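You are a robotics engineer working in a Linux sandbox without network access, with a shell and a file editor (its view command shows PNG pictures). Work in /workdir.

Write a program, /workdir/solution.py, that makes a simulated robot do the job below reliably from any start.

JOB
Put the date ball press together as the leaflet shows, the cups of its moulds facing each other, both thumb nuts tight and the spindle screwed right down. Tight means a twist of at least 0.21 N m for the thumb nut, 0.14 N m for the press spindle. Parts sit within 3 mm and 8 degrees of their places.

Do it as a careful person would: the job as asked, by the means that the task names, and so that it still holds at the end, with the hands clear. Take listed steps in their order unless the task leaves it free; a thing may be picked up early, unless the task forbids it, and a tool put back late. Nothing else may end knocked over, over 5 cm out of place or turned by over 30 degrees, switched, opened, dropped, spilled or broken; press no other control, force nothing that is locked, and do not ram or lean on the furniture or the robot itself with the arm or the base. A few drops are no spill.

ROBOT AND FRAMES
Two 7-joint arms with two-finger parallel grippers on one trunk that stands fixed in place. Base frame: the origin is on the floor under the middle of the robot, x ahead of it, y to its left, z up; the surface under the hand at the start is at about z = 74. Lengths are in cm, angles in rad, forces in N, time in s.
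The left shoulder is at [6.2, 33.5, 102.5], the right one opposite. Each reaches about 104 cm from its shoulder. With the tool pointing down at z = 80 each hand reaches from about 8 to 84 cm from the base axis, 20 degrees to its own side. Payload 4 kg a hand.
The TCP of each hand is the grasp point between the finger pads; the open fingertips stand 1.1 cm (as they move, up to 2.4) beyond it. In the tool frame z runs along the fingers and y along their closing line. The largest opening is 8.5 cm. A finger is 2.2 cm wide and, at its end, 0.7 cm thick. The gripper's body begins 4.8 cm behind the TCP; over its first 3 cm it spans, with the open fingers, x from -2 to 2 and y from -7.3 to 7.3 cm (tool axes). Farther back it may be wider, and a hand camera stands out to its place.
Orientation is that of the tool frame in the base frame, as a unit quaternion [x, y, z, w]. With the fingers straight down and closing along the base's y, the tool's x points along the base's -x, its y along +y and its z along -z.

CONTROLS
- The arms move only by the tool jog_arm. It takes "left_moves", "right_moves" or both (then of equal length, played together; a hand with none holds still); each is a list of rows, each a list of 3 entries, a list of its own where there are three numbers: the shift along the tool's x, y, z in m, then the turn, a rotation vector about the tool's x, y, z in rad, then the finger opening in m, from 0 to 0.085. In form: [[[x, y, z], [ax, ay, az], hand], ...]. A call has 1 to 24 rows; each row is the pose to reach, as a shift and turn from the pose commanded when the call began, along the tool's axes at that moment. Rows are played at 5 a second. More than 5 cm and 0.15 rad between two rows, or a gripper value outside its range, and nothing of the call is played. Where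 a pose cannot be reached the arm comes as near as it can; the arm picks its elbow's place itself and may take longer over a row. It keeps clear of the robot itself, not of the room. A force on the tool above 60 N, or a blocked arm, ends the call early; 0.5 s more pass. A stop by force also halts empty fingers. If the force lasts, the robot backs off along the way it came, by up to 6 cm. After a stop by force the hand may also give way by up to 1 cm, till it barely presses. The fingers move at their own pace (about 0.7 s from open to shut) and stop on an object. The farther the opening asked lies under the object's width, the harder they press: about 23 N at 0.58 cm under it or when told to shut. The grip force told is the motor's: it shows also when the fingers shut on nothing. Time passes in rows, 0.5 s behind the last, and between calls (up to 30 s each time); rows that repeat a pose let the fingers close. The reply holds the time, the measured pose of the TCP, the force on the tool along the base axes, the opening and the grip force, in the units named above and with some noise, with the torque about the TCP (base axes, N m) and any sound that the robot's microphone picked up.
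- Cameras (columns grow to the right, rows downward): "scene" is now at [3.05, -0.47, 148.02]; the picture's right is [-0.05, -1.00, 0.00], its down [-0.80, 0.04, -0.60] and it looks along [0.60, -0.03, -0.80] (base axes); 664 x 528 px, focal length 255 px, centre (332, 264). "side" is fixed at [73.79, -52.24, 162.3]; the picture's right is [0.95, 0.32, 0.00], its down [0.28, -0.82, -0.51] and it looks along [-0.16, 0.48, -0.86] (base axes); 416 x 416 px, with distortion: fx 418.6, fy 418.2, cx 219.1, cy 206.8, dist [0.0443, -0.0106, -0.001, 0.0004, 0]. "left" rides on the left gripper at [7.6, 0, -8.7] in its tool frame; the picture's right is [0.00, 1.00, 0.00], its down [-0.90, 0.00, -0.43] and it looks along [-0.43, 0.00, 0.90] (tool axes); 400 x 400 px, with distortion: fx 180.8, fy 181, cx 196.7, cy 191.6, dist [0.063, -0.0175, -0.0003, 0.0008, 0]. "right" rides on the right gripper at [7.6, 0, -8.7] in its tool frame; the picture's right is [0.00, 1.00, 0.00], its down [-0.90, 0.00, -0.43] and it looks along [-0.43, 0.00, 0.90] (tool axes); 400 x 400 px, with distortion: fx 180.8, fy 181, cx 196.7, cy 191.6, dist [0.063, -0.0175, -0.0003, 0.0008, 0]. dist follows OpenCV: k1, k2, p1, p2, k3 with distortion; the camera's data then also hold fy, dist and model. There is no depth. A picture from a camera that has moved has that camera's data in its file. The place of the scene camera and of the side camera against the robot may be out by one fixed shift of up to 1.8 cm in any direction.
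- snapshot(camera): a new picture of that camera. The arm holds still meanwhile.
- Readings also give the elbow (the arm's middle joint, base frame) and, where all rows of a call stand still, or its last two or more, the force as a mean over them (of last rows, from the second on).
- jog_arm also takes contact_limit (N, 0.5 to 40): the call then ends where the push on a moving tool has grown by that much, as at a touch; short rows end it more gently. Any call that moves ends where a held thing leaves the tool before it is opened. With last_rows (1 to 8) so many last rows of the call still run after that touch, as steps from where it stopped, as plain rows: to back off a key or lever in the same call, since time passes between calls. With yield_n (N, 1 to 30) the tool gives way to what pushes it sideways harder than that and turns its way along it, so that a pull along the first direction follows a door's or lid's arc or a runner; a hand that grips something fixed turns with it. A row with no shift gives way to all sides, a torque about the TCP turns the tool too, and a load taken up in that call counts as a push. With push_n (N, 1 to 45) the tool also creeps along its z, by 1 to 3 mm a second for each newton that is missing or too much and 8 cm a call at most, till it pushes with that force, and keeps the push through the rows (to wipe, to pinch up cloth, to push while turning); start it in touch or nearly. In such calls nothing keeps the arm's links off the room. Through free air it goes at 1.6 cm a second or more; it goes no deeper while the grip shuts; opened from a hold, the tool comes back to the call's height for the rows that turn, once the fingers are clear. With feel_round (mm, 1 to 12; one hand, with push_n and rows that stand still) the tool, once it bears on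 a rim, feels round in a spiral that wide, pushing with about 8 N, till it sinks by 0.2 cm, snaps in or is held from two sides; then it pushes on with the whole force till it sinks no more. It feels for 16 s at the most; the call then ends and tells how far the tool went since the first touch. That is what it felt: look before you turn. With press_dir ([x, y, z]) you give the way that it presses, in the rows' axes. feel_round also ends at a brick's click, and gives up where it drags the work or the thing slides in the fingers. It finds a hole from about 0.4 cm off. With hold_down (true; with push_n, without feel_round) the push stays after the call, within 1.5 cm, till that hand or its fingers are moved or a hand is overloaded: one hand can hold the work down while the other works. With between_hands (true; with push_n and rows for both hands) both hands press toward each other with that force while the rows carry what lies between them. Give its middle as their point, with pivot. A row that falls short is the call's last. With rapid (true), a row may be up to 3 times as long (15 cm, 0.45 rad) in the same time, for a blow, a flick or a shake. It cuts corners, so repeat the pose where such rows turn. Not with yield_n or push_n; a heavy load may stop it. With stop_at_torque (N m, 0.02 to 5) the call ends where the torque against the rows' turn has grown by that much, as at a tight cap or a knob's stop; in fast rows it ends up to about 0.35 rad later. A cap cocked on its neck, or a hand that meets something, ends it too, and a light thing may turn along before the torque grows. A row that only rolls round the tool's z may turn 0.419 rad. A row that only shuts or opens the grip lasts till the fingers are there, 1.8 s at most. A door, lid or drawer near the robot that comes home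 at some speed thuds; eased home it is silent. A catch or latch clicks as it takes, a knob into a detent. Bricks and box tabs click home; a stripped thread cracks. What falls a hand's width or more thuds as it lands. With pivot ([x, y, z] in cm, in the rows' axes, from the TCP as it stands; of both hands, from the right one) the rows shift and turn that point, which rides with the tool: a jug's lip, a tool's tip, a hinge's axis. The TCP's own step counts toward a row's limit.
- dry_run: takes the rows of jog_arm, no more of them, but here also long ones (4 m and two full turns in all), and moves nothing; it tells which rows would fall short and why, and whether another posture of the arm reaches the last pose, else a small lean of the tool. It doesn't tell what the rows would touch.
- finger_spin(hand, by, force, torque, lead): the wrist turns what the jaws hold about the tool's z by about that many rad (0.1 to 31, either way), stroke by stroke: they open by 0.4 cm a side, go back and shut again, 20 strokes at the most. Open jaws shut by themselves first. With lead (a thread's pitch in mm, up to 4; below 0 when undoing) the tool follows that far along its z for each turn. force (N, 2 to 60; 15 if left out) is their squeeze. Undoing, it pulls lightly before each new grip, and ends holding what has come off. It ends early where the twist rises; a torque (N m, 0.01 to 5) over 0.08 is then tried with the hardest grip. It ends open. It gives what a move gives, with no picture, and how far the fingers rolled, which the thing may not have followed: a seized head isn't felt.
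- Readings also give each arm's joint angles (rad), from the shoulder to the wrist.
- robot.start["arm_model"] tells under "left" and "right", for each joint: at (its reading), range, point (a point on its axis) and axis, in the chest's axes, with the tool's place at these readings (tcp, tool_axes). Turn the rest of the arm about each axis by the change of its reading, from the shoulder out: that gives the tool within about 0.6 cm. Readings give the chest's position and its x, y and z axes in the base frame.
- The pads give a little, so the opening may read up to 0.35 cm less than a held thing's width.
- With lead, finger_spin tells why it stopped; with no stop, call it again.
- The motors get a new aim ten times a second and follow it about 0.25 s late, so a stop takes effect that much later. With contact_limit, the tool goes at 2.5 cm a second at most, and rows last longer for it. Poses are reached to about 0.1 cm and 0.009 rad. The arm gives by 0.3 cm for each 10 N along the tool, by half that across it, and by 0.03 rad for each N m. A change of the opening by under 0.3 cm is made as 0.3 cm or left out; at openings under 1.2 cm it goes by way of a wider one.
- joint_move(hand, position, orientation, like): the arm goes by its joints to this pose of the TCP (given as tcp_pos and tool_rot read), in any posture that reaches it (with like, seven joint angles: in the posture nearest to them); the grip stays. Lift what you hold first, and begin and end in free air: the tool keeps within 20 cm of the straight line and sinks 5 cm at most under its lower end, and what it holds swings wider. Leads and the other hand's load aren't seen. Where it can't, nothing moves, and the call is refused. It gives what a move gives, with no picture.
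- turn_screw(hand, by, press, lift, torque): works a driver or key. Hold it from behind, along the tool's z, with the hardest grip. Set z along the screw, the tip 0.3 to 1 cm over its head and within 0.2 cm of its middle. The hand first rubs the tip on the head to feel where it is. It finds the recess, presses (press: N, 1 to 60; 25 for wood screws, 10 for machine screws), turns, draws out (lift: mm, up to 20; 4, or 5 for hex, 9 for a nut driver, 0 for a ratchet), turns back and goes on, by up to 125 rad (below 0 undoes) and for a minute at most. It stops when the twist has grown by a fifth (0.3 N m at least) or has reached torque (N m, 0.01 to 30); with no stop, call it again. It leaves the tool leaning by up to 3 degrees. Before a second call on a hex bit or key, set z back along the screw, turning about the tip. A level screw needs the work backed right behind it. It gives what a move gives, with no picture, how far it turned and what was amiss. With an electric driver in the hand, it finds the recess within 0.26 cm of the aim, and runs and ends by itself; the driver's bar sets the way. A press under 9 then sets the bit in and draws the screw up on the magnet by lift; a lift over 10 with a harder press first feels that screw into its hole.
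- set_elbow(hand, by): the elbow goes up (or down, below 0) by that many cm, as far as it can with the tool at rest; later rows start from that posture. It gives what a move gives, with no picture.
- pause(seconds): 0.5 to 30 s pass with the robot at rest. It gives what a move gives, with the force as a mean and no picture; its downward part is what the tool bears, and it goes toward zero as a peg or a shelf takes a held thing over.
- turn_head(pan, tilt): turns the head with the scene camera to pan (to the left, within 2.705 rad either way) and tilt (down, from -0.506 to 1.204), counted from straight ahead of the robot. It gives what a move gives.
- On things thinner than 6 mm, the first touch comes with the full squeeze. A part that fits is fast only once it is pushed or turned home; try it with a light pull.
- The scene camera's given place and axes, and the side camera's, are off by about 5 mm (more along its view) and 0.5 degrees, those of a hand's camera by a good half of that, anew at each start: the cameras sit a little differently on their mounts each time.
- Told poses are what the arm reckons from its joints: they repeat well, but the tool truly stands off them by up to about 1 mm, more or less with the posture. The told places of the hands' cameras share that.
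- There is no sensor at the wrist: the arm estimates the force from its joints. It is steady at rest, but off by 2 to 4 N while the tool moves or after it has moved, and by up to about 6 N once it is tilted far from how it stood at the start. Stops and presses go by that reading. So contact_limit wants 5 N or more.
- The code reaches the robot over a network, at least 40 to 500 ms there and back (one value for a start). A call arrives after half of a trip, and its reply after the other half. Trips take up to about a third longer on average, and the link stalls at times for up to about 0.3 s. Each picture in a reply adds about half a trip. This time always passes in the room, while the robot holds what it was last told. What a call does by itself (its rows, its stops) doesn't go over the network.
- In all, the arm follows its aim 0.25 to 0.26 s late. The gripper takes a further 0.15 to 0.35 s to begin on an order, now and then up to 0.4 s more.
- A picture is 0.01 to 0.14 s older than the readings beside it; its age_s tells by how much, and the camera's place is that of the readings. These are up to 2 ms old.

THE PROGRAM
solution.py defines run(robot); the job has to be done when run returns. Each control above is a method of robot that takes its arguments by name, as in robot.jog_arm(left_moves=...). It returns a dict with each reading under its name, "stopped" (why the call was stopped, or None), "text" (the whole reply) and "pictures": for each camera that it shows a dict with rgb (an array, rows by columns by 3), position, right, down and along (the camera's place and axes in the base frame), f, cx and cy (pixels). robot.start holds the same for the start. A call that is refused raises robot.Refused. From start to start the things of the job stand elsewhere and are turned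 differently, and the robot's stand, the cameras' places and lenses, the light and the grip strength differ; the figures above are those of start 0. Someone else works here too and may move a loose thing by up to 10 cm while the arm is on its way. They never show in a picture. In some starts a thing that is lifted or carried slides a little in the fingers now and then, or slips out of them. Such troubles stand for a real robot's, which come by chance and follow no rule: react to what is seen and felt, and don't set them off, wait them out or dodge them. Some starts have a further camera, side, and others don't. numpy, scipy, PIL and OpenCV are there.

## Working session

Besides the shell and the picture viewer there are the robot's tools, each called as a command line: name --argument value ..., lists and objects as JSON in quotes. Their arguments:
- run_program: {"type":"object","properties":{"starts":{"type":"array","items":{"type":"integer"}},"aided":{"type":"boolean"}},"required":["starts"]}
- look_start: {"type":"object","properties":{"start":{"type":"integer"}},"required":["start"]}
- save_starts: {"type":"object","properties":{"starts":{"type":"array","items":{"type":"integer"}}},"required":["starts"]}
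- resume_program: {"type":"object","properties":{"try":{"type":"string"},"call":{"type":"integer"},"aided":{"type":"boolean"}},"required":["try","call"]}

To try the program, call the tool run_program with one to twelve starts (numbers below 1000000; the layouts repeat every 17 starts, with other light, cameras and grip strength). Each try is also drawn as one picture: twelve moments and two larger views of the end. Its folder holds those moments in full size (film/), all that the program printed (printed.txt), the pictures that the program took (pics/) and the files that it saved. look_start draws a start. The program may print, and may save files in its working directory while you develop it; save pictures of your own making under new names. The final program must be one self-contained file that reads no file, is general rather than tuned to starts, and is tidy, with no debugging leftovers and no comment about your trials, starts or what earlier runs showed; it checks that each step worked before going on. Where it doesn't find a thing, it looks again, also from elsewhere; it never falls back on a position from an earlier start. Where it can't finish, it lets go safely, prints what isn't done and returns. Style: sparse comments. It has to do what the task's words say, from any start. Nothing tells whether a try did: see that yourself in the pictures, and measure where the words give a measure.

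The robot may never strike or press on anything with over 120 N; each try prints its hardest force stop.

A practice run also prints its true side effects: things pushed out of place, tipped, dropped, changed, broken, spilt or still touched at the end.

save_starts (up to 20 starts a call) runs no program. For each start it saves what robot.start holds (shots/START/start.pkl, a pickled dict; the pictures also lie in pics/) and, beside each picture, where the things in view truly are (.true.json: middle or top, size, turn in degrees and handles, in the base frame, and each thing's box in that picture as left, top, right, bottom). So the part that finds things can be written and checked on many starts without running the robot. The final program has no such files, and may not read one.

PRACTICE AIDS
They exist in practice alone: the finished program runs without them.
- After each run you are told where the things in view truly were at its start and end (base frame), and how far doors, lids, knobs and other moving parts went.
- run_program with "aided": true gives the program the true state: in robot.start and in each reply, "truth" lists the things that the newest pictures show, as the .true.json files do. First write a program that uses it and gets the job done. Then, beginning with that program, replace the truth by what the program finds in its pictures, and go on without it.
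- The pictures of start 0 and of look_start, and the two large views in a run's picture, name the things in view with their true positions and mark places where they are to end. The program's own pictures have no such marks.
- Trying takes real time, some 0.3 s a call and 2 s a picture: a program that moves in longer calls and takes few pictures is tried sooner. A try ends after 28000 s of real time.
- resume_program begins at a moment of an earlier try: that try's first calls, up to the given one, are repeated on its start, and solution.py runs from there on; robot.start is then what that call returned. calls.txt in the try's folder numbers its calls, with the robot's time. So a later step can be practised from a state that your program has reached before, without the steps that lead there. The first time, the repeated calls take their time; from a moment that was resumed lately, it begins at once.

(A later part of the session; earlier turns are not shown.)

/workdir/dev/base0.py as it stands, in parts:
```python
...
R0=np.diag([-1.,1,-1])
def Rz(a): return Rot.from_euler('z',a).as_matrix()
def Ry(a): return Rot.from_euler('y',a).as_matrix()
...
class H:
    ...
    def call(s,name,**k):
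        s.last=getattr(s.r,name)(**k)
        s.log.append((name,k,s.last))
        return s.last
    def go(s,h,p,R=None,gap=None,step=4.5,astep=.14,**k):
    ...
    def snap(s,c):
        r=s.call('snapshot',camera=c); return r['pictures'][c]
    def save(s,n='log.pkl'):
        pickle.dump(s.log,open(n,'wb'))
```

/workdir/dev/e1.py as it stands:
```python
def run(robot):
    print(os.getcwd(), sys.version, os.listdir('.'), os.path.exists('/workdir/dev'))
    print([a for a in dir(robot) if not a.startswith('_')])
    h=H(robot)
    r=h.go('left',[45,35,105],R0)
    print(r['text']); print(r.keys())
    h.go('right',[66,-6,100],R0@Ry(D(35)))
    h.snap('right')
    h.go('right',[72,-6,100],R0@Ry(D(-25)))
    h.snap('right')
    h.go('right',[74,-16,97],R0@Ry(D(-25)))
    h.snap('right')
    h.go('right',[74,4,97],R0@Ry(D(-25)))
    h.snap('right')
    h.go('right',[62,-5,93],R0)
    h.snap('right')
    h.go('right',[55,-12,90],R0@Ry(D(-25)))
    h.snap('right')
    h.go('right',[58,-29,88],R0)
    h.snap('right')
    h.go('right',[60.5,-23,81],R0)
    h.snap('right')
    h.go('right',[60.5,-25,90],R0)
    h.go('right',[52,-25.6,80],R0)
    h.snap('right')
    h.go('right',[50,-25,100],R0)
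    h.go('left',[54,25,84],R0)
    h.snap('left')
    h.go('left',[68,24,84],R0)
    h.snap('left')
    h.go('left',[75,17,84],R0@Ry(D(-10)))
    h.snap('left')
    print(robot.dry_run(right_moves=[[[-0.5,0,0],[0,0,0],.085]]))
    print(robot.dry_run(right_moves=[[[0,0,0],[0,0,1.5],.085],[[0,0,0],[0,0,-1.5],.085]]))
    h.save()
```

run_program --starts '[4]' --aided true

```text
start 4: the program crashed; ended at 5 s after 3 calls; force stops 0; side effects: none; picture: runs/003_start4/film.png
truly, at the start (base frame, cm): press base middle [62.6, -5.0, 80.1], turned 74.0 degrees; lower mould middle [50.0, 25.0, 75.8], turned -9.0 degrees; upper mould middle [66.2, 24.3, 76.2], turned -98.0 degrees; bridge bar middle [78.5, 16.0, 75.8], turned -94.0 degrees; coil spring middle [50.6, -25.6, 75.2], turned 0.0 degrees; coil spring middle [75.8, -32.0, 76.2], turned 70.0 degrees; thumb nut middle [60.5, -23.3, 75.7], turned 23.0 degrees; thumb nut middle [64.7, -38.5, 74.9], turned 13.0 degrees; press spindle middle [57.0, -29.0, 78.3], turned 90.0 degrees; peg board middle [64.5, -29.0, 75.6], turned -90.0 degrees; mould board middle [65.9, 24.4, 74.5], turned -98.0 degrees
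truly, at the end (base frame, cm): press base middle [62.6, -5.0, 80.1], turned 74.0 degrees; lower mould middle [50.0, 25.0, 75.8], turned -9.0 degrees; upper mould middle [66.2, 24.3, 76.2], turned -98.0 degrees; bridge bar middle [78.5, 16.0, 75.8], turned -94.0 degrees; coil spring middle [50.6, -25.6, 75.2], turned 0.0 degrees; coil spring middle [75.8, -32.0, 76.2], turned 70.0 degrees; thumb nut middle [60.5, -23.3, 75.7], turned 23.0 degrees; thumb nut middle [64.7, -38.5, 74.9], turned 13.0 degrees; press spindle middle [57.0, -29.0, 78.3], turned 90.0 degrees; peg board middle [64.5, -29.0, 75.6], turned -90.0 degrees; leaflet middle [91.8, -13.8, 87.3], turned -89.0 degrees; mould board middle [65.9, 24.4, 74.5], turned -98.0 degrees
/workdir/runs/003_start4 3.13.15 (main, Aug  5 2026, 12:25:43) [GCC 15.3.0] ['.link', 'solution.py', 'printed.txt', 'pics'] True
['Refused', 'start']
go left [ 45  35 105] err [ 0.04 -0.18 -0.04] [0. 0. 0.] stop None F [0.1, -1.0, 1.0] q [-0.588, 0.276, -0.702, 1.595, 0.182, 1.337, 3.004] pics [] t 2.4
time: 2.4
left_tcp_pos: [45.04, 34.82, 104.96]
left_tool_rot: [0.0, 1.0, 0.0, 0.0]
left_ft_force: [0.1, -1.0, 1.0]
left_moment: [0.09, 0.18, -0.09]
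left_finger_gap: 8.52
left_gripper_force: 0.1
left_joint angles: [-0.588, 0.276, -0.702, 1.595, 0.182, 1.337, 3.004]
left_elbow: [14.8, 39.68, 143.13]
right_tcp_pos: [51.56, -28.73, 99.27]
right_tool_rot: [-0.002, 1.0, -0.001, 0.0]
right_ft_force: [0.1, 0.2, 0.0]
right_moment: [-0.14, 0.0, -0.06]
right_finger_gap: 8.52
right_gripper_force: 0.1
right_joint angles: [-0.51, 0.592, -1.002, 1.508, 0.508, 1.321, 2.604]
right_elbow: [25.69, -45.0, 137.7]
left joints allow a turn about the tool's z of: [0.873, -6.283]
chest position: [0.0, -0.01, 102.47]
chest axes: [[1.0, 0.0, 0.0], [0.0, 1.0, 0.0], [0.0, 0.0, 1.0]]
head pan, tilt: [-0.086, 0.899]
dict_keys(['stopped', 'text', 'time', 'left_tcp_pos', 'left_tool_rot', 'left_ft_force', 'left_moment', 'left_finger_gap', 'left_gripper_force', 'left_joint angles', 'left_elbow', 'right_tcp_pos', 'right_tool_rot', 'right_ft_force', 'right_moment', 'right_finger_gap', 'right_gripper_force', 'right_joint angles', 'right_elbow', "left joints allow a turn about the tool's z of", 'chest position', 'chest axes', 'head pan, tilt', 'truth', 'pictures'])
go right [ 60  -6 102] err [-0.01  0.02  0.02] [-0.001  0.003  0.002] stop None F [1.3, -0.1, 0.1] q [0.155, 0.524, -0.745, 1.583, 1.012, 0.92, 1.84] pics [] t 4.5
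Traceback (most recent call last):
  File "solution.py", line 42, in run
    h.go('right',[72,-6,100],R0@Ry(D(-25)))
    ~~~~^^^^^^^^^^^^^^^^^^^^^^^^^^^^^^^^^^^
  File "solution.py", line 18, in go
    p0,Ra=s.pose(h)
          ~~~~~~^^^
  File "solution.py", line 12, in pose
    return np.array(s.last[h+'_tcp_pos']),Rot.from_quat(s.last[h+'_tool_rot']).as_matrix()
                    ~~~~~~^^^^^^^^^^^^^^
KeyError: 'right_tcp_pos'
```

```bash
cd /workdir; python3 - <<'EOF'
s=open('dev/base0.py').read()
s=s.replace("""        s.last=getattr(s.r,name)(**k)
        s.log.append((name,k,s.last))
        return s.last""","""        r=getattr(s.r,name)(**k)
        if 'left_tcp_pos' in r: s.last=r
        s.log.append((name,k,r))
        return r""")
open('dev/base0.py','w').write(s)
EOF
sed -i 's/h.go(.right.,\[66,-6,100\],R0@Ry(D(35)))/h.go("right",[60,-6,102],R0@Ry(D(-35)))/' dev/e1.py
sed -i 's/^    h.save()/    print({k:v for k,v in h.log[2][2].items() if k not in ("pictures","truth")}); h.save()/' dev/e1.py
cat dev/base0.py dev/e1.py > solution.py
```

```text
(no output)
```

run_program --starts '[4]' --aided true

```text
start 4: the program ran to its end; ended at 34 s after 29 calls; force stops 0; side effects: none; picture: runs/004_start4/film.png
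truly, at the start (base frame, cm): press base middle [62.6, -5.0, 80.1], turned 74.0 degrees; lower mould middle [50.0, 25.0, 75.8], turned -9.0 degrees; upper mould middle [66.2, 24.3, 76.2], turned -98.0 degrees; bridge bar middle [78.5, 16.0, 75.8], turned -94.0 degrees; coil spring middle [50.6, -25.6, 75.2], turned 0.0 degrees; coil spring middle [75.8, -32.0, 76.2], turned 70.0 degrees; thumb nut middle [60.5, -23.3, 75.7], turned 23.0 degrees; thumb nut middle [64.7, -38.5, 74.9], turned 13.0 degrees; press spindle middle [57.0, -29.0, 78.3], turned 90.0 degrees; peg board middle [64.5, -29.0, 75.6], turned -90.0 degrees; mould board middle [65.9, 24.4, 74.5], turned -98.0 degrees
truly, at the end (base frame, cm): press base middle [62.6, -5.0, 80.1], turned 74.0 degrees; lower mould middle [50.0, 25.0, 75.8], turned -9.0 degrees; upper mould middle [66.2, 24.3, 76.2], turned -98.0 degrees; bridge bar middle [78.5, 16.0, 75.8], turned -94.0 degrees; coil spring middle [50.6, -25.6, 75.2], turned 0.0 degrees; coil spring middle [75.8, -32.0, 76.2], turned 70.0 degrees; thumb nut middle [60.5, -23.3, 75.7], turned 23.0 degrees; thumb nut middle [64.7, -38.5, 74.9], turned 14.0 degrees; press spindle middle [57.2, -29.0, 78.3], turned 96.0 degrees; mould board middle [65.9, 24.4, 74.5], turned -98.0 degrees; peg board middle [64.5, -29.0, 75.6], turned -90.0 degrees; leaflet middle [91.8, -13.8, 87.3], turned -89.0 degrees
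 'foot_top_z': [74.8, 81.8]}, {'name': 'mould board', 'centre': [65.9, 24.4, 74.5], 'size': [22.0, 25.0, 1.0], 'yaw': -98.0, 'tilt': 0, 'foot_top_z': [74.0, 75.0]}, {'name': 'peg board', 'centre': [64.5, -29.0, 75.6], 'size': [17.0, 25.0, 3.2], 'yaw': -90.0, 'tilt': 0, 'foot_top_z': [74.0, 77.2]}, {'name': 'leaflet', 'centre': [91.8, -13.8, 87.3], 'size': [42.0, 19.3, 26.5], 'yaw': -89.0, 'tilt': 0, 'foot_top_z': [74.0, 100.5]}], 'pictures': {}}
{'stopped': None, 'text': 'right hand would fall short: row 2 (row 2: joint 6, 7 at its end (1 is at the shoulder); short by 0.2 cm and 0.332 rad; another posture of the arm reaches the last pose)', 'right hand would fall short': 'row 2 (row 2: joint 6, 7 at its end (1 is at the shoulder); short by 0.2 cm and 0.332 rad; another posture of the arm reaches the last pose)', 'truth': [{'name': 'press base', 'centre': [62.6, -5.0, 80.1], 'size': [22.0, 10.0, 12.3], 'yaw': 74.0, 'tilt': 0, 'foot_top_z': [74.0, 86.3]}, {'name': 'lower mould', 'centre': [50.0, 25.0, 75.8], 'size': [18.8, 5.0, 2.2], 'yaw': -9.0, 'tilt': 5, 'foot_top_z': [74.0, 77.7]}, {'name': 'upper mould', 'centre': [66.2, 24.3, 76.2], 'size': [18.8, 5.0, 2.5], 'yaw': -98.0, 'tilt': 0, 'foot_top_z': [75.0, 77.5]}, {'name': 'bridge bar', 'centre': [78.5, 16.0, 75.8], 'size': [18.8, 3.0, 2.2], 'yaw': -94.0, 'tilt': 19, 'foot_top_z': [74.0, 77.5]}, {'name': 'coil spring', 'centre': [50.6, -25.6, 75.2], 'size': [1.9, 1.8, 2.4], 'yaw': 0.0, 'tilt': 0, 'foot_top_z': [74.0, 76.4]}, {'name': 'coil spring', 'centre': [75.8, -32.0, 76.2], 'size': [1.9, 1.8, 2.4], 'yaw': 70.0, 'tilt': 0, 'foot_top_z': [75.0, 77.4]}, {'name': 'thumb nut', 'centre': [60.5, -23.3, 75.7], 'size': [2.8, 2.8, 1.5], 'yaw': 23.0, 'tilt': 0, 'foot_top_z': [75.0, 76.5]}, {'name': 'thumb nut', 'centre': [64.7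, -38.5, 74.9], 'size': [2.8, 2.8, 1.5], 'yaw': 14.0, 'tilt': 18, 'foot_top_z': [73.7, 76.2]}, {'name': 'press spindle', 'centre': [57.2, -29.0, 78.3], 'size': [4.6, 4.6, 6.6], 'yaw': 96.0, 'tilt': 5, 'foot_top_z': [74.8, 81.8]}, {'name': 'mould board', 'centre': [65.9, 24.4, 74.5], 'size': [22.0, 25.0, 1.0], 'yaw': -98.0, 'tilt': 0, 'foot_top_z': [74.0, 75.0]}, {'name': 'peg board', 'centre': [64.5, -29.0, 75.6], 'size': [17.0, 25.0, 3.2], 'yaw': -90.0, 'tilt': 0, 'foot_top_z': [74.0, 77.2]}, {'name': 'leaflet', 'centre': [91.8, -13.8, 87.3], 'size': [42.0, 19.3, 26.5], 'yaw': -89.0, 'tilt': 0, 'foot_top_z': [74.0, 100.5]}], 'pictures': {}}
{'stopped': None, 'text': 'taken', 'taken': ''}
```

```bash
cd /workdir; grep '^go' runs/004_start4/printed.txt | cut -c1-220; grep -o "'text': '[^']*'" runs/004_start4/printed.txt; ls runs/004_start4 runs/004_start4/pics; head -5 runs/004_start4/calls.txt | cut -c1-200
cat > dev/mont.py <<'EOF'
import sys
from PIL import Image, ImageDraw
def mont(files,out,cols=3,scale=1.5,crop=None,label=True):
    ims=[]
    for f in files:
        im=Image.open(f).convert('RGB')
        if crop: im=im.crop(crop)
        im=im.resize((int(im.width*scale),int(im.height*scale)),Image.BICUBIC)
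        if label: ImageDraw.Draw(im).text((3,3),f.replace('/workdir/','').replace('runs/','').replace('pics/',''),fill=(255,255,0))
        ims.append(im)
    w=max(i.width for i in ims);h=max(i.height for i in ims)
    W=Image.new('RGB',(w*min(cols,len(ims)),h*((len(ims)+cols-1)//cols)))
    for k,i in enumerate(ims): W.paste(i,((k%cols)*w,(k//cols)*h))
    W.save(out)
if __name__=='__main__':
    mont(sys.argv[3:],'/workdir/tmp/m.png',int(sys.argv[1]),float(sys.argv[2]))
EOF
python3 dev/mont.py 4 1.2 $(ls runs/004_start4/pics/*.png | grep -v 000_)
```

```text
go left [ 45  35 105] err [ 0.01 -0.08  0.  ] [0. 0. 0.] stop None F [-0.3, -1.7, 0.8] q [-0.59, 0.274, -0.702, 1.595, 0.18, 1.339, 3.007] pics [] t 2.4
go right [ 60  -6 102] err [-0.03  0.   -0.07] [-0.005  0.005 -0.004] stop None F [1.1, 0.0, 0.0] q [0.161, 0.525, -0.744, 1.581, 1.014, 0.925, 1.834] pics [] t 4.5
go right [ 72  -6 100] err [0.04 0.1  0.06] [0.008 0.001 0.008] stop None F [0.2, -0.8, 0.6] q [0.159, 0.853, -0.771, 0.983, 0.873, 1.176, 2.292] pics [] t 6.5
go right [ 74 -16  97] err [-0.08 -0.07  0.1 ] [ 0.002 -0.005 -0.002] stop None F [0.7, -0.1, 0.2] q [-0.063, 0.838, -0.801, 1.15, 0.887, 1.038, 2.358] pics [] t 8.5
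go right [74  4 97] err [ 0.15 -0.03 -0.07] [-0.008 -0.003 -0.008] stop None F [0.9, -1.0, 0.6] q [0.428, 1.052, -0.688, 0.599, 0.913, 1.306, 2.304] pics [] t 10.8
go right [62 -5 93] err [ 0.03 -0.01  0.02] [0.006 0.    0.006] stop None F [0.9, -0.3, 0.4] q [0.164, 0.99, -0.862, 0.892, 0.686, 1.491, 2.347] pics [] t 13.1
go right [ 55 -12  90] err [-0.04  0.01  0.08] [ 0.002 -0.001 -0.002] stop None F [1.8, -0.7, -0.5] q [0.038, 0.585, -0.716, 1.855, 1.058, 0.716, 1.745] pics [] t 15.3
go right [ 58 -29  88] err [-0.01 -0.02  0.  ] [0.002 0.006 0.006] stop None F [-0.4, 0.2, 1.1] q [-0.463, 0.925, -1.068, 1.45, 0.82, 1.26, 2.456] pics [] t 17.5
go right [ 60.5 -23.   81. ] err [-0.06 -0.14 -0.16] [-0.004 -0.002 -0.004] stop None F [0.7, 0.1, 1.0] q [-0.29, 1.049, -0.969, 1.4, 0.897, 1.162, 2.337] pics [] t 20.1
go right [ 60.5 -25.   90. ] err [0.05 0.1  0.12] [-0.004 -0.002 -0.004] stop None F [-1.9, 0.5, 0.7] q [-0.34, 0.937, -1.058, 1.311, 0.81, 1.339, 2.433] pics [] t 21.9
go right [ 52.  -25.6  80. ] err [ 0.14 -0.01 -0.02] [0.002 0.    0.004] stop None F [0.1, -0.1, 1.2] q [-0.414, 0.944, -0.979, 1.74, 0.929, 0.995, 2.213] pics [] t 24.1
go right [ 50 -25 100] err [-0.06 -0.01 -0.01] [ 0.002 -0.002  0.004] stop None F [-0.7, -0.5, 0.1] q [-0.524, 0.661, -1.227, 1.529, 0.628, 1.395, 2.398] pics [] t 26.4
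go left [54 25 84] err [-0.05  0.15  0.04] [0. 0. 0.] stop None F [-0.4, -1.0, 1.5] q [-0.187, 0.726, -0.56, 1.648, 0.464, 0.904, 2.588] pics [] t 29.1
go left [68 24 84] err [-0.05  0.02 -0.09] [0.    0.006 0.   ] stop None F [-1.2, 0.9, 1.2] q [-0.079, 1.004, -0.539, 1.03, 0.476, 1.225, 2.733] pics [] t 31.2
go left [75 17 84] err [ 0.11 -0.06  0.09] [ 0.006 -0.006  0.003] stop None F [0.6, -1.1, -0.1] q [0.077, 1.072, -0.496, 0.862, 0.541, 1.136, 2.646] pics [] t 33.1
'text': 'right hand would fall short: row 1 (row 1: joint 4 at its end (1 is at the shoulder); short by 26.7 cm and 0.0 rad; no clear posture reaches the last pose from here)'
'text': 'right hand would fall short: row 2 (row 2: joint 6, 7 at its end (1 is at the shoulder); short by 0.2 cm and 0.332 rad; another posture of the arm reaches the last pose)'
'text': 'taken'
runs/004_start4:
calls.txt
film
film.png
log.pkl
pics
printed.txt
solution.py

runs/004_start4/pics:
000_left.json
000_left.png
000_right.json
000_right.png
000_scene.json
000_scene.png
000_side.json
000_side.png
003_right.json
003_right.png
006_right.json
006_right.png
008_right.json
008_right.png
010_right.json
010_right.png
013_right.json
013_right.png
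015_right.json
015_right.png
017_right.json
017_right.png
020_right.json
020_right.png
023_right.json
023_right.png
027_left.json
027_left.png
029_left.json
029_left.png
032_left.json
032_left.png
1 2.4 s jog_arm
2 4.5 s jog_arm
3 4.8 s snapshot
4 6.5 s jog_arm
5 6.8 s snapshot
```

View /workdir/tmp/m.png

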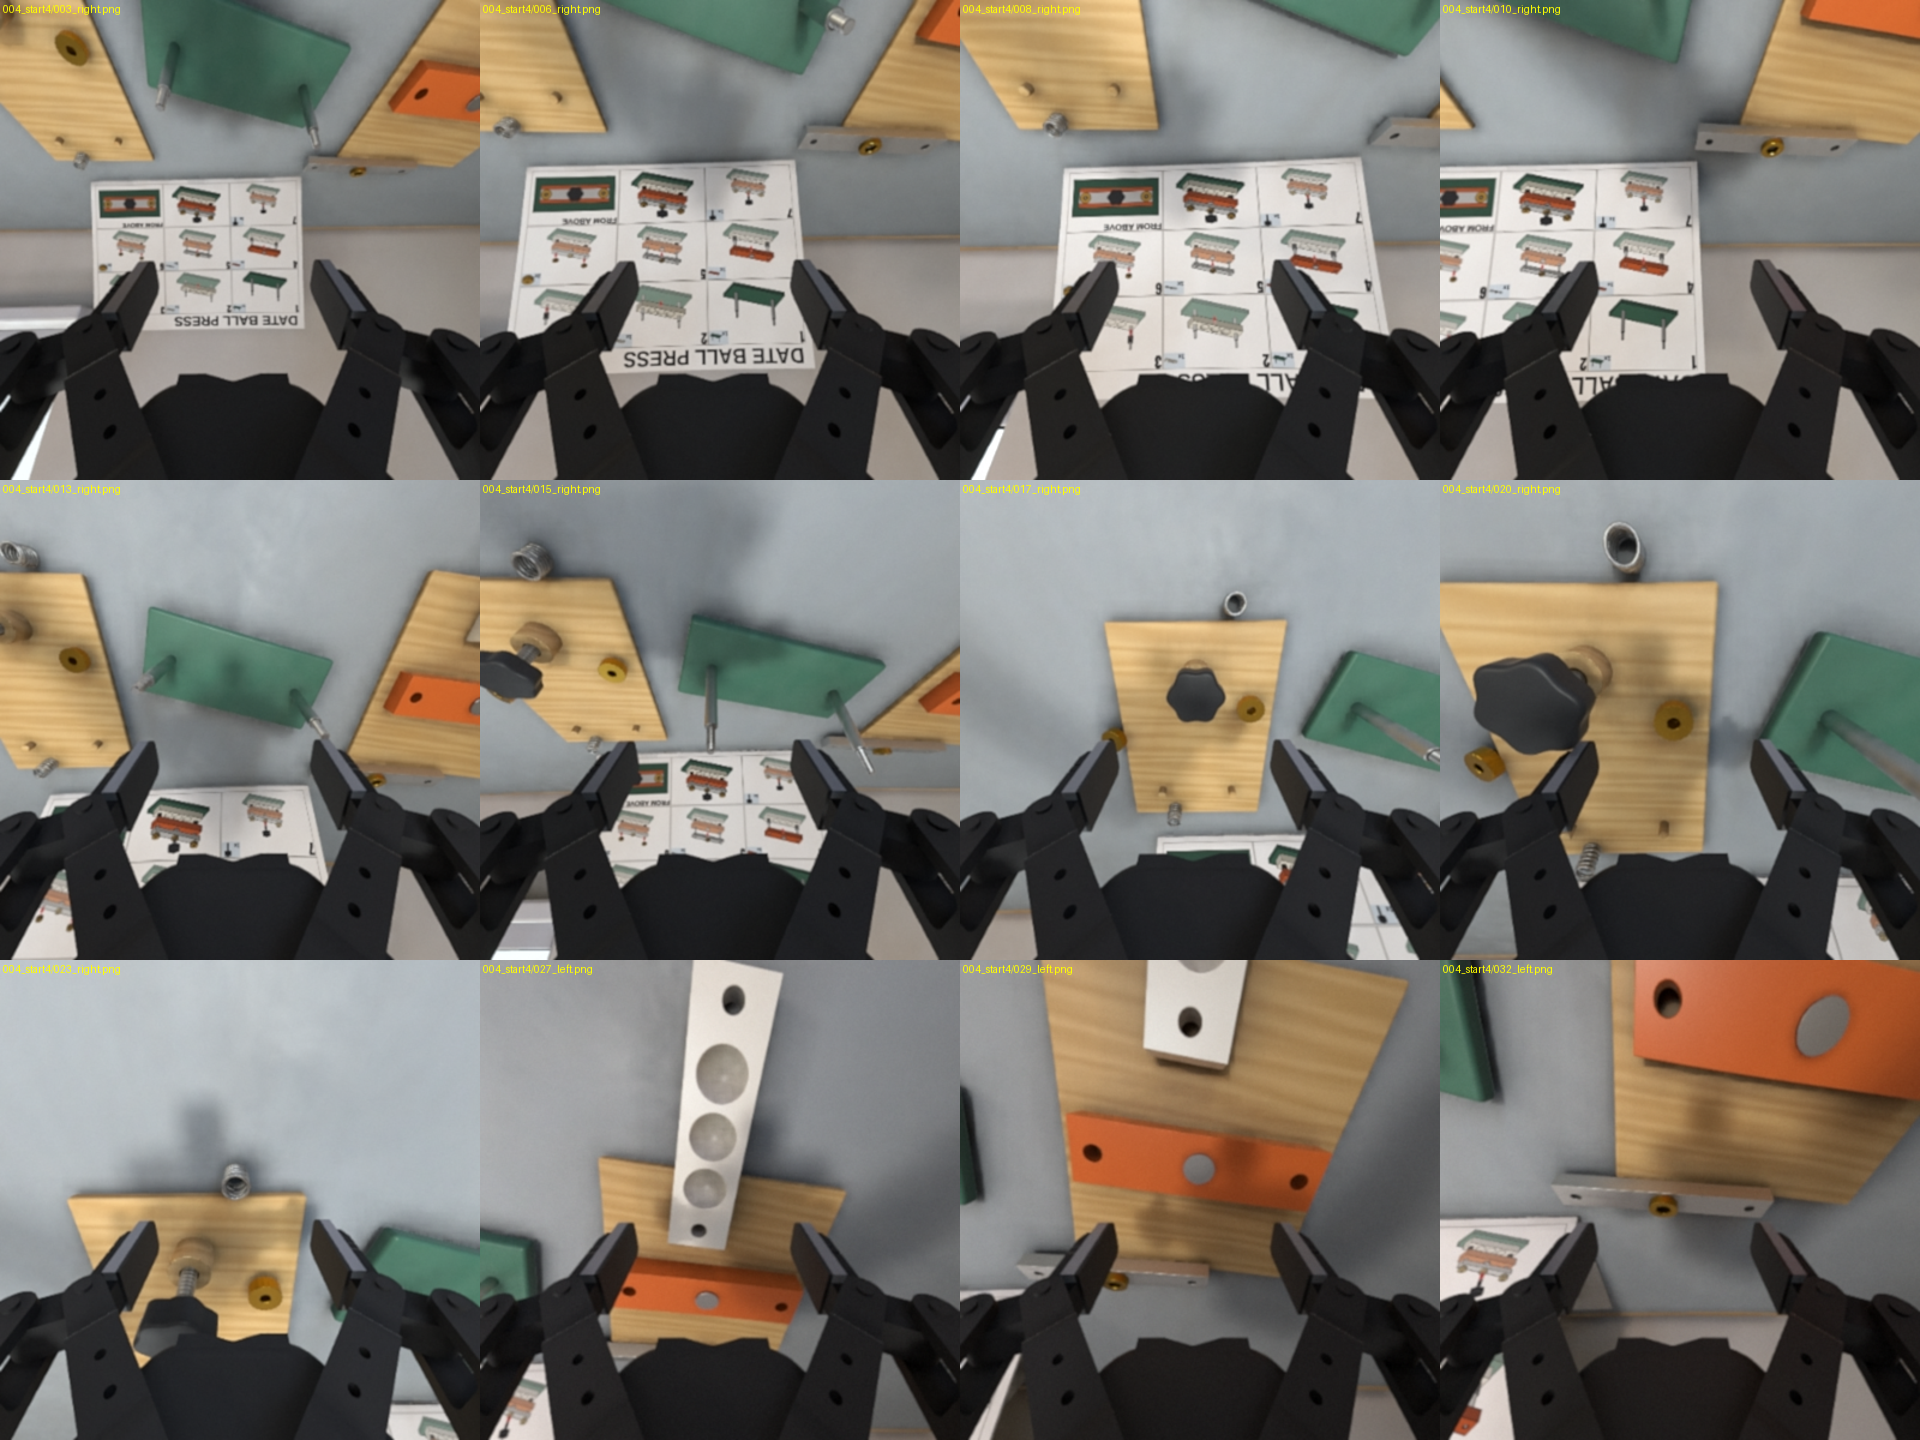

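```bash
cd /workdir; python3 -c "
from PIL import Image
a=Image.open('runs/004_start4/pics/008_right.png').rotate(180).crop((20,80,340,280)).resize((1280,800),Image.BICUBIC)
b=Image.open('runs/004_start4/pics/015_right.png').crop((160,130,340,260)).resize((720,520),Image.BICUBIC)
c=Image.open('runs/004_start4/pics/023_right.png').crop((130,160,270,310)).resize((560,600),Image.BICUBIC)
W=Image.new('RGB',(1280,1400));W.paste(a,(0,0));W.paste(b,(0,800));W.paste(c,(720,800));W.save('tmp/m.png')"
```

```text
(no output)
```

View /workdir/tmp/m.png

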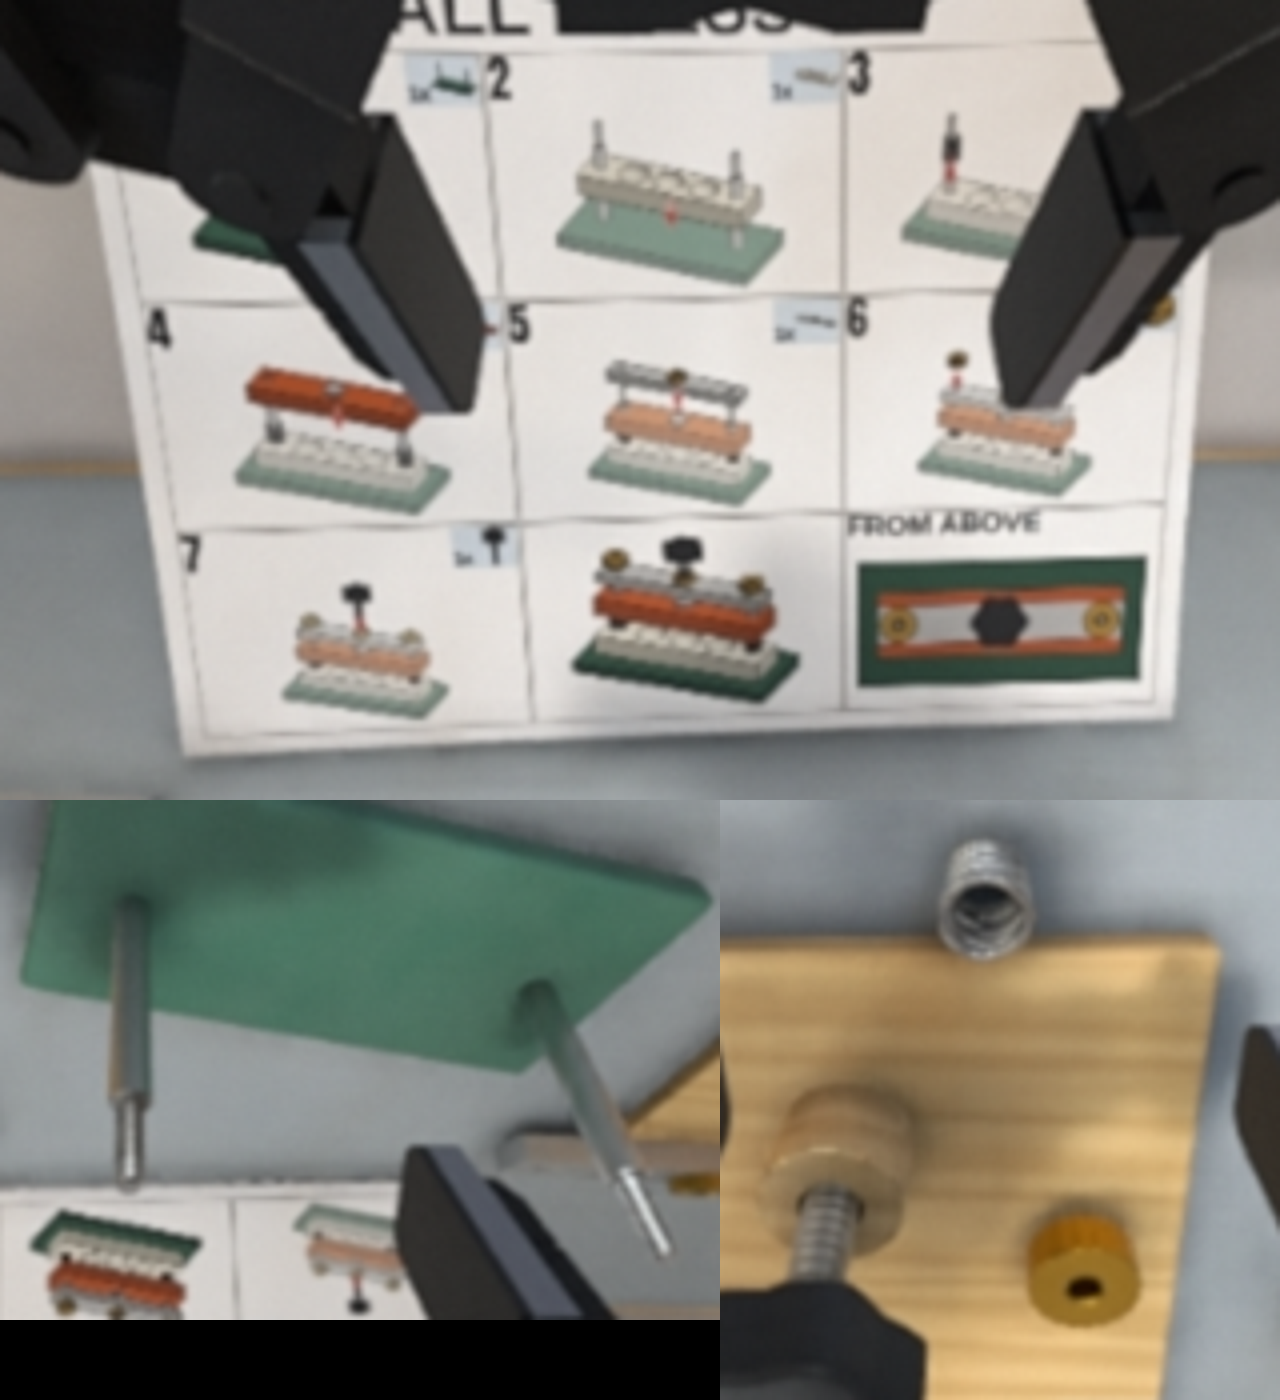

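```bash
cd /workdir; cat > dev/cam0.py <<'EOF'
import numpy as np, cv2, json
from PIL import Image
class Cam:
    def __init__(s,p):
        if isinstance(p,str):
            d=json.load(open(p+'.json')); d['rgb']=np.array(Image.open(p+'.png').convert('RGB')); p=d
        s.rgb=p['rgb']; s.c=np.array(p['position'],float)
        R=np.array([p['right'],p['down'],p['along']],float).T
        u,_,v=np.linalg.svd(R); s.R=u@v
        s.K=np.array([[p['f'],0,p['cx']],[0,p.get('fy',p['f']),p['cy']],[0,0,1.]]); s.d=np.array(p.get('dist',[0]*5),float)
    def proj(s,P):
        P=np.array(P,float); q=(P.reshape(-1,3)-s.c)@s.R
        x=q[:,0]/q[:,2];y=q[:,1]/q[:,2];r=x*x+y*y;k1,k2,p1,p2,k3=s.d
        g=1+k1*r+k2*r*r+k3*r**3
        u=x*g+2*p1*x*y+p2*(r+2*x*x);v=y*g+p1*(r+2*y*y)+2*p2*x*y
        return np.stack([u*s.K[0,0]+s.K[0,2],v*s.K[1,1]+s.K[1,2]],-1).reshape(P.shape[:-1]+(2,))
    def ray(s,uv):
        n=cv2.undistortPoints(np.array(uv,float).reshape(-1,1,2),s.K,s.d).reshape(-1,2)
        return np.c_[n,np.ones(len(n))]@s.R.T
    def onz(s,uv,z):
        d=s.ray(uv); return s.c+d*((z-s.c[2])/d[:,2])[:,None]
    def ortho(s,c,yaw,w,h,res,z=None,R=None):
        a=np.arange(-w/2,w/2,res);b=np.arange(-h/2,h/2,res)
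        if R is None:
            e1=np.array([np.cos(yaw),np.sin(yaw),0]);e2=np.array([np.sin(yaw),-np.cos(yaw),0])
        else: e1,e2=R
        P=np.array(c,float)+a[None,:,None]*e1+b[:,None,None]*e2
        uv=s.proj(P).astype(np.float32)
        return cv2.remap(s.rgb,uv[...,0],uv[...,1],cv2.INTER_CUBIC)
def grid(im,res,w,h,step=1):
    im=im.copy()
    for x in np.arange(-int(w/2),w/2,step):
        u=int(round((x+w/2)/res)); cv2.line(im,(u,0),(u,12),(255,0,0),1); cv2.putText(im,'%d'%x,(u-5,24),0,.35,(255,0,0))
    for y in np.arange(-int(h/2),h/2,step):
        v=int(round((y+h/2)/res)); cv2.line(im,(0,v),(12,v),(255,0,0),1); cv2.putText(im,'%d'%y,(14,v+4),0,.35,(255,0,0))
    return im
EOF
cat > /tmp/a.py <<'EOF'
import sys; sys.path.insert(0,'dev')
from cam0 import *
D=np.radians
P='runs/004_start4/pics/'
o=[]
res=.02
o.append(grid(Cam(P+'029_left').ortho([66.2,24.3,77.2],D(-98),24,7,res),res,24,7))
a=D(-9);t=D(5)
o.append(grid(Cam(P+'027_left').ortho([49.9,25.0,76.9],0,24,7,res,R=(np.array([np.cos(a)*np.cos(t),np.sin(a)*np.cos(t),np.sin(t)]),np.array([np.sin(a),-np.cos(a),0]))),res,24,7))
a=D(74)
o.append(grid(Cam(P+'015_right').ortho([62.6,-5,81],0,24,14,res,R=(np.array([np.cos(a),np.sin(a),0]),np.array([0,0,-1.]))),res,24,14))
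Image.fromarray(np.vstack(o)).save('tmp/m.png')
EOF
python3 /tmp/a.py
```

```text
(no output)
```

View /workdir/tmp/m.png

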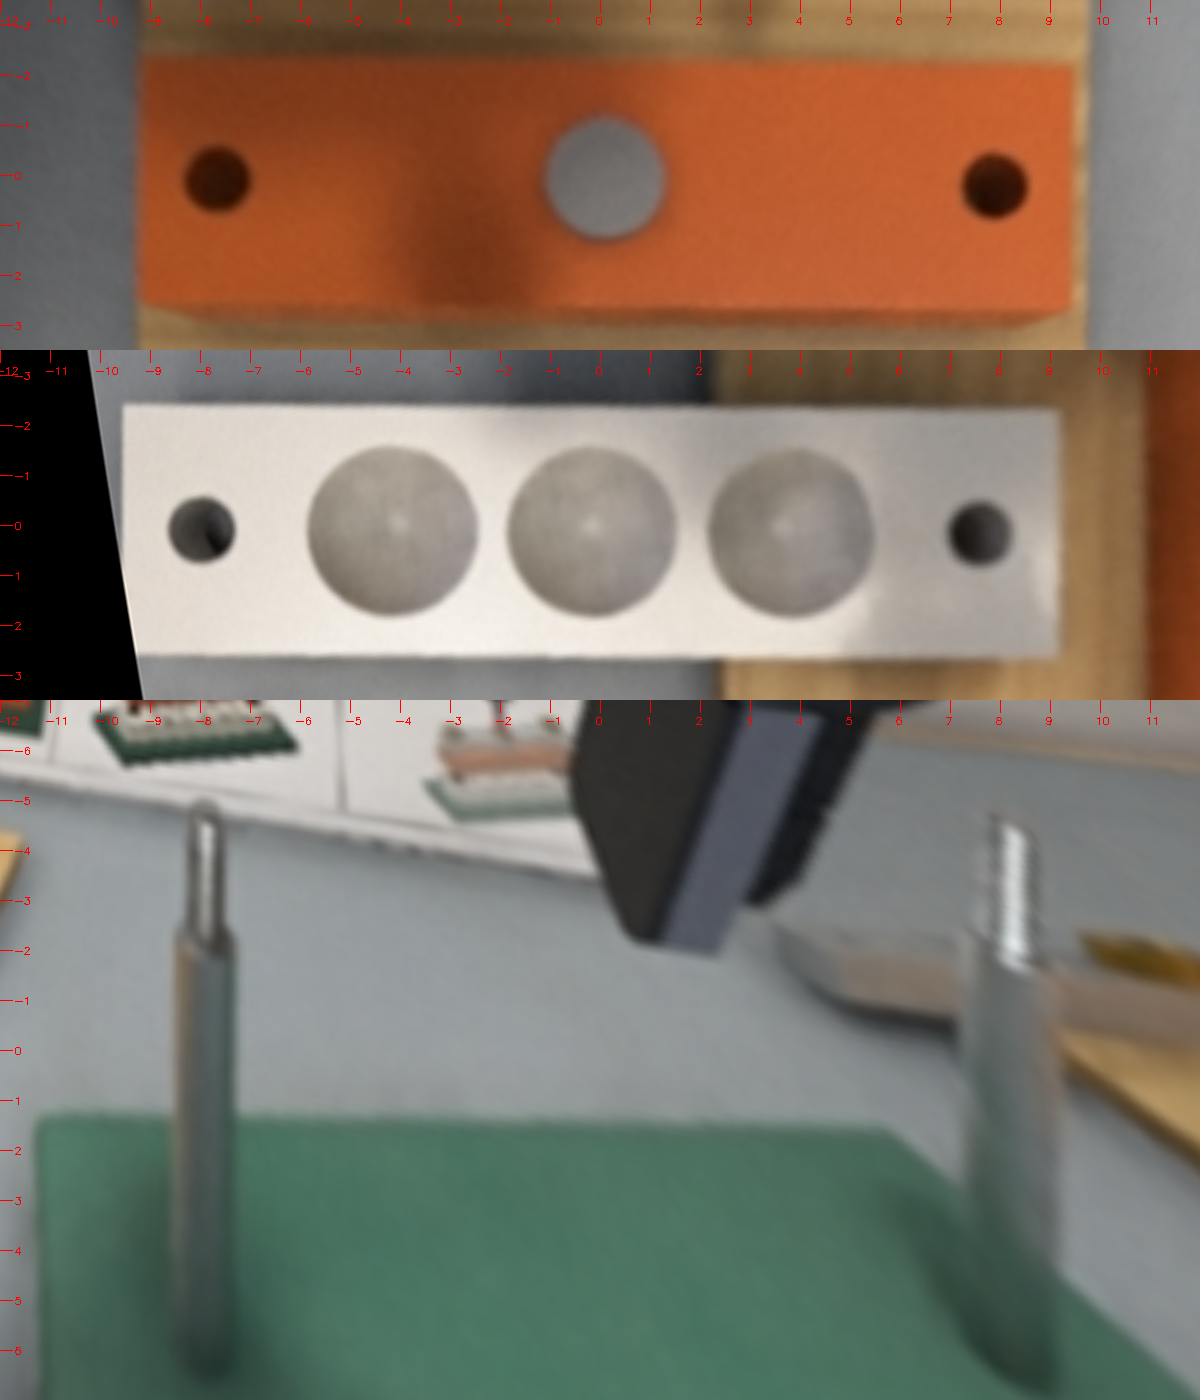

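```bash
cd /workdir; cat > dev/e2.py <<'EOF'
def T(h,name,near=None):
    for n,k,r in [(0,0,h.r.start)]+h.log:
        for o in r.get('truth',[]):
            if o['name']==name and (near is None or np.linalg.norm(np.array(o['centre'][:2])-near)<3): best=o
    return best
def run(robot):
    h=H(robot)
    h.go('left',[45,25,100],R0@Rz(D(-60)))
    for i in range(3): h.go('left',[45,25,100],R0@Rz(D(-60)))
    for dx in (.05,.1,.15,.2,.15,.1,.05,0): h.go('left',[45+dx,25,100],R0@Rz(D(-60)))
    for i in range(3): h.go('left',[45,25,95],R0@Rz(D(-60)))
    for i in range(3): h.go('left',[45,25,90],R0@Rz(D(-60)))
    # the left hand, seen from the side by the right one
    h.go('left',[45,15,95],R0@Rz(D(-180)))
    Rr=Rz(D(90))@R0@Ry(D(-65))
    h.go('right',[45,-8,92],Rr)
    h.snap('right')
    h.go('left',[45,15,95],R0@Rz(D(-180)),gap=0.0)
    h.call('pause',seconds=1)
    h.snap('right')
    h.go('left',[45,15,95],R0@Rz(D(-90)),gap=0.085)
    h.call('pause',seconds=1)
    h.snap('right')
    h.go('left',[45,15,95],R0@Rz(D(-90)),gap=0.05)
    h.call('pause',seconds=1)
    h.snap('right')
    h.go('left',[45,15,95],R0@Rz(D(-90)),gap=0.02)
    h.call('pause',seconds=1)
    h.snap('right')
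    h.go('left',[45,15,95],R0@Rz(D(-270)),gap=0.02)
    h.snap('right')
    h.go('right',[45,-30,100],R0)
    h.save()
EOF
cat dev/base0.py dev/e2.py > solution.py
```

```text
(no output)
```

run_program --starts '[4]'

```text
start 4: the program ran to its end; ended at 54 s after 36 calls; force stops 0; side effects: none; picture: runs/005_start4/film.png
truly, at the start (base frame, cm): press base middle [62.6, -5.0, 80.1], turned 74.0 degrees; lower mould middle [50.0, 25.0, 75.8], turned -9.0 degrees; upper mould middle [66.2, 24.3, 76.2], turned -98.0 degrees; bridge bar middle [78.5, 16.0, 75.8], turned -94.0 degrees; coil spring middle [50.6, -25.6, 75.2], turned 0.0 degrees; coil spring middle [75.8, -32.0, 76.2], turned 70.0 degrees; thumb nut middle [60.5, -23.3, 75.7], turned 23.0 degrees; thumb nut middle [64.7, -38.5, 74.9], turned 13.0 degrees; press spindle middle [57.0, -29.0, 78.3], turned 90.0 degrees; peg board middle [64.5, -29.0, 75.6], turned -90.0 degrees; mould board middle [65.9, 24.4, 74.5], turned -98.0 degrees
truly, at the end (base frame, cm): press base middle [62.6, -5.0, 80.1], turned 74.0 degrees; lower mould middle [50.0, 25.0, 75.8], turned -9.0 degrees; upper mould middle [66.2, 24.3, 76.2], turned -98.0 degrees; bridge bar middle [78.5, 16.0, 75.8], turned -94.0 degrees; coil spring middle [50.6, -25.6, 75.2], turned 0.0 degrees; coil spring middle [75.8, -32.0, 76.2], turned 70.0 degrees; thumb nut middle [60.5, -23.3, 75.7], turned 23.0 degrees; thumb nut middle [64.7, -38.5, 74.9], turned 13.0 degrees; press spindle middle [57.0, -29.0, 78.3], turned 90.0 degrees; mould board middle [65.9, 24.4, 74.5], turned -98.0 degrees; peg board middle [64.5, -29.0, 75.6], turned -90.0 degrees
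3, 0.304, -0.501, 1.693, 0.154, 1.183, 1.74] pics [] t 12.4
go left [ 45  25 100] err [0.07 0.   0.01] [0.004 0.    0.004] stop None F [-0.1, -0.6, 3.0] q [-0.176, 0.304, -0.497, 1.693, 0.159, 1.185, 1.728] pics [] t 13.6
go left [45 25 95] err [ 0.    0.   -0.05] [-0.004  0.002 -0.004] stop None F [-0.3, 0.3, 3.0] q [-0.169, 0.363, -0.489, 1.794, 0.19, 1.033, 1.71] pics [] t 14.8
go left [45 25 95] err [0.   0.01 0.  ] [0.003 0.002 0.003] stop None F [-0.4, 0.5, 2.7] q [-0.159, 0.361, -0.483, 1.794, 0.197, 1.035, 1.691] pics [] t 15.8
go left [45 25 95] err [-0.01  0.01 -0.01] [0.003 0.002 0.003] stop None F [-0.4, 0.5, 2.5] q [-0.159, 0.361, -0.483, 1.794, 0.197, 1.035, 1.691] pics [] t 16.8
go left [45 25 90] err [ 0.04 -0.03 -0.05] [-0.004 -0.005 -0.004] stop None F [0.5, -1.5, -1.0] q [-0.143, 0.433, -0.463, 1.883, 0.243, 0.874, 1.66] pics [] t 18.1
go left [45 25 90] err [-0.1  -0.03  0.11] [-0.004  0.002  0.004] stop None F [-0.4, -2.1, -1.1] q [-0.143, 0.433, -0.463, 1.878, 0.237, 0.887, 1.656] pics [] t 19.0
go left [45 25 90] err [ 0.1  -0.03 -0.06] [ 0.004  0.    -0.004] stop None F [0.0, -0.6, -0.5] q [-0.133, 0.438, -0.457, 1.874, 0.25, 0.888, 1.653] pics [] t 20.0
go left [45 15 95] err [-0.04  0.06  0.08] [-0.    -0.002  0.   ] stop None F [0.8, -0.5, 0.9] q [0.426, 0.379, -0.005, 1.71, 0.003, 1.051, -0.431] pics [] t 24.0
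go right [45 -8 92] err [ 1.09 -3.38  1.11] [-0.14   0.138 -0.222] stop None F [-1.2, -0.8, 1.1] q [-0.576, 2.002, -2.388, 2.1, 1.527, 1.489, 3.063] pics [] t 27.7
go left [45 15 95] err [-0.05 -0.05 -0.06] [-0.    -0.002  0.   ] stop None F [1.1, 0.1, 1.6] q [0.428, 0.38, -0.005, 1.712, 0.003, 1.047, -0.435] pics [] t 29.7
go left [45 15 95] err [ 0.06  0.06 -0.05] [0.001 0.004 0.   ] stop None F [0.3, -1.6, 1.0] q [0.169, 0.414, -0.365, 1.695, 0.164, 1.066, 0.984] pics [] t 35.2
go left [45 15 95] err [ 0.   -0.06 -0.02] [ 0.003 -0.006 -0.003] stop None F [-0.1, -1.8, 1.1] q [0.173, 0.408, -0.365, 1.702, 0.168, 1.058, 0.983] pics [] t 39.1
go left [45 15 95] err [0.   0.02 0.1 ] [-0.007  0.004  0.006] stop None F [-0.4, -2.3, 0.1] q [0.162, 0.41, -0.367, 1.696, 0.155, 1.066, 0.991] pics [] t 42.9
go left [45 15 95] err [-0.04 -0.04 -0.01] [-0.003 -0.003 -0.003] stop None F [-1.1, 0.2, -0.1] q [0.67, 0.384, 0.33, 1.723, -0.14, 1.054, -1.861] pics [] t 50.6
go right [ 45 -30 100] err [-0.01 -0.09  0.02] [ 0.004  0.002 -0.004] stop None F [-1.0, 0.2, 0.2] q [-0.737, 1.023, -1.864, 1.702, 0.976, 1.745, 2.035] pics [] t 54.3
```

```bash
cd /workdir; grep '^go' runs/005_start4/printed.txt | cut -c1-170 | head -12; python3 dev/mont.py 3 1.5 $(ls runs/005_start4/pics/*.png | grep -v 000_)
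```

```text
go left [ 45  25 100] err [-0.02  0.   -0.04] [-0.002 -0.001  0.002] stop None F [-0.4, 0.2, 1.5] q [-0.183, 0.3, -0.501, 1.698, 0.152, 1.18, 1.738] pics [] t 2.3
go left [ 45  25 100] err [-0.01 -0.01 -0.01] [-0.002 -0.001 -0.002] stop None F [-0.2, 0.1, 1.5] q [-0.183, 0.302, -0.501, 1.696, 0.154, 1.182, 1.74] pics [] t 3.3
go left [ 45  25 100] err [-0.01 -0.01 -0.01] [-0.002 -0.001 -0.002] stop None F [-0.3, 0.1, 1.5] q [-0.183, 0.302, -0.501, 1.696, 0.154, 1.182, 1.74] pics [] t 4.3
go left [ 45  25 100] err [-0.01 -0.01 -0.01] [-0.002 -0.001 -0.002] stop None F [-0.3, 0.1, 1.7] q [-0.183, 0.302, -0.501, 1.696, 0.154, 1.182, 1.74] pics [] t 5.3
go left [ 45.05  25.   100.  ] err [ 0.04 -0.04  0.11] [ 0.002  0.004 -0.002] stop None F [-1.3, -0.4, 1.1] q [-0.176, 0.307, -0.499, 1.686, 0.161, 1.192, 1.733] pics [] 
go left [ 45.1  25.  100. ] err [ 0.    0.09 -0.02] [0.004 0.005 0.007] stop None F [-0.7, -1.1, 1.0] q [-0.178, 0.307, -0.497, 1.689, 0.159, 1.189, 1.728] pics [] t 7.4
go left [ 45.15  25.   100.  ] err [ 0.02 -0.04  0.  ] [ 0.003 -0.005 -0.003] stop None F [-1.5, -1.2, 0.4] q [-0.178, 0.304, -0.499, 1.695, 0.161, 1.18, 1.733] pics [] t
go left [ 45.2  25.  100. ] err [-0.01 -0.03 -0.02] [-0.005  0.004 -0.002] stop None F [-1.5, -0.5, -0.1] q [-0.185, 0.311, -0.501, 1.686, 0.152, 1.189, 1.744] pics [] t 
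go left [ 45.15  25.   100.  ] err [ 0.02  0.06 -0.01] [ 0.003 -0.005  0.007] stop None F [-1.2, -0.7, 0.5] q [-0.178, 0.302, -0.497, 1.695, 0.159, 1.18, 1.728] pics [] t
go left [ 45.1  25.  100. ] err [-0.07  0.01  0.03] [-0.003  0.001 -0.003] stop None F [-0.9, 0.5, 2.5] q [-0.183, 0.304, -0.501, 1.693, 0.154, 1.185, 1.742] pics [] t 11
go left [ 45.05  25.   100.  ] err [ 0.01 -0.02  0.  ] [-0.002 -0.001 -0.004] stop None F [-0.4, -0.2, 2.3] q [-0.183, 0.304, -0.501, 1.693, 0.154, 1.183, 1.74] pics [] t
go left [ 45  25 100] err [0.07 0.   0.01] [0.004 0.    0.004] stop None F [-0.1, -0.6, 3.0] q [-0.176, 0.304, -0.497, 1.693, 0.159, 1.185, 1.728] pics [] t 13.6
```

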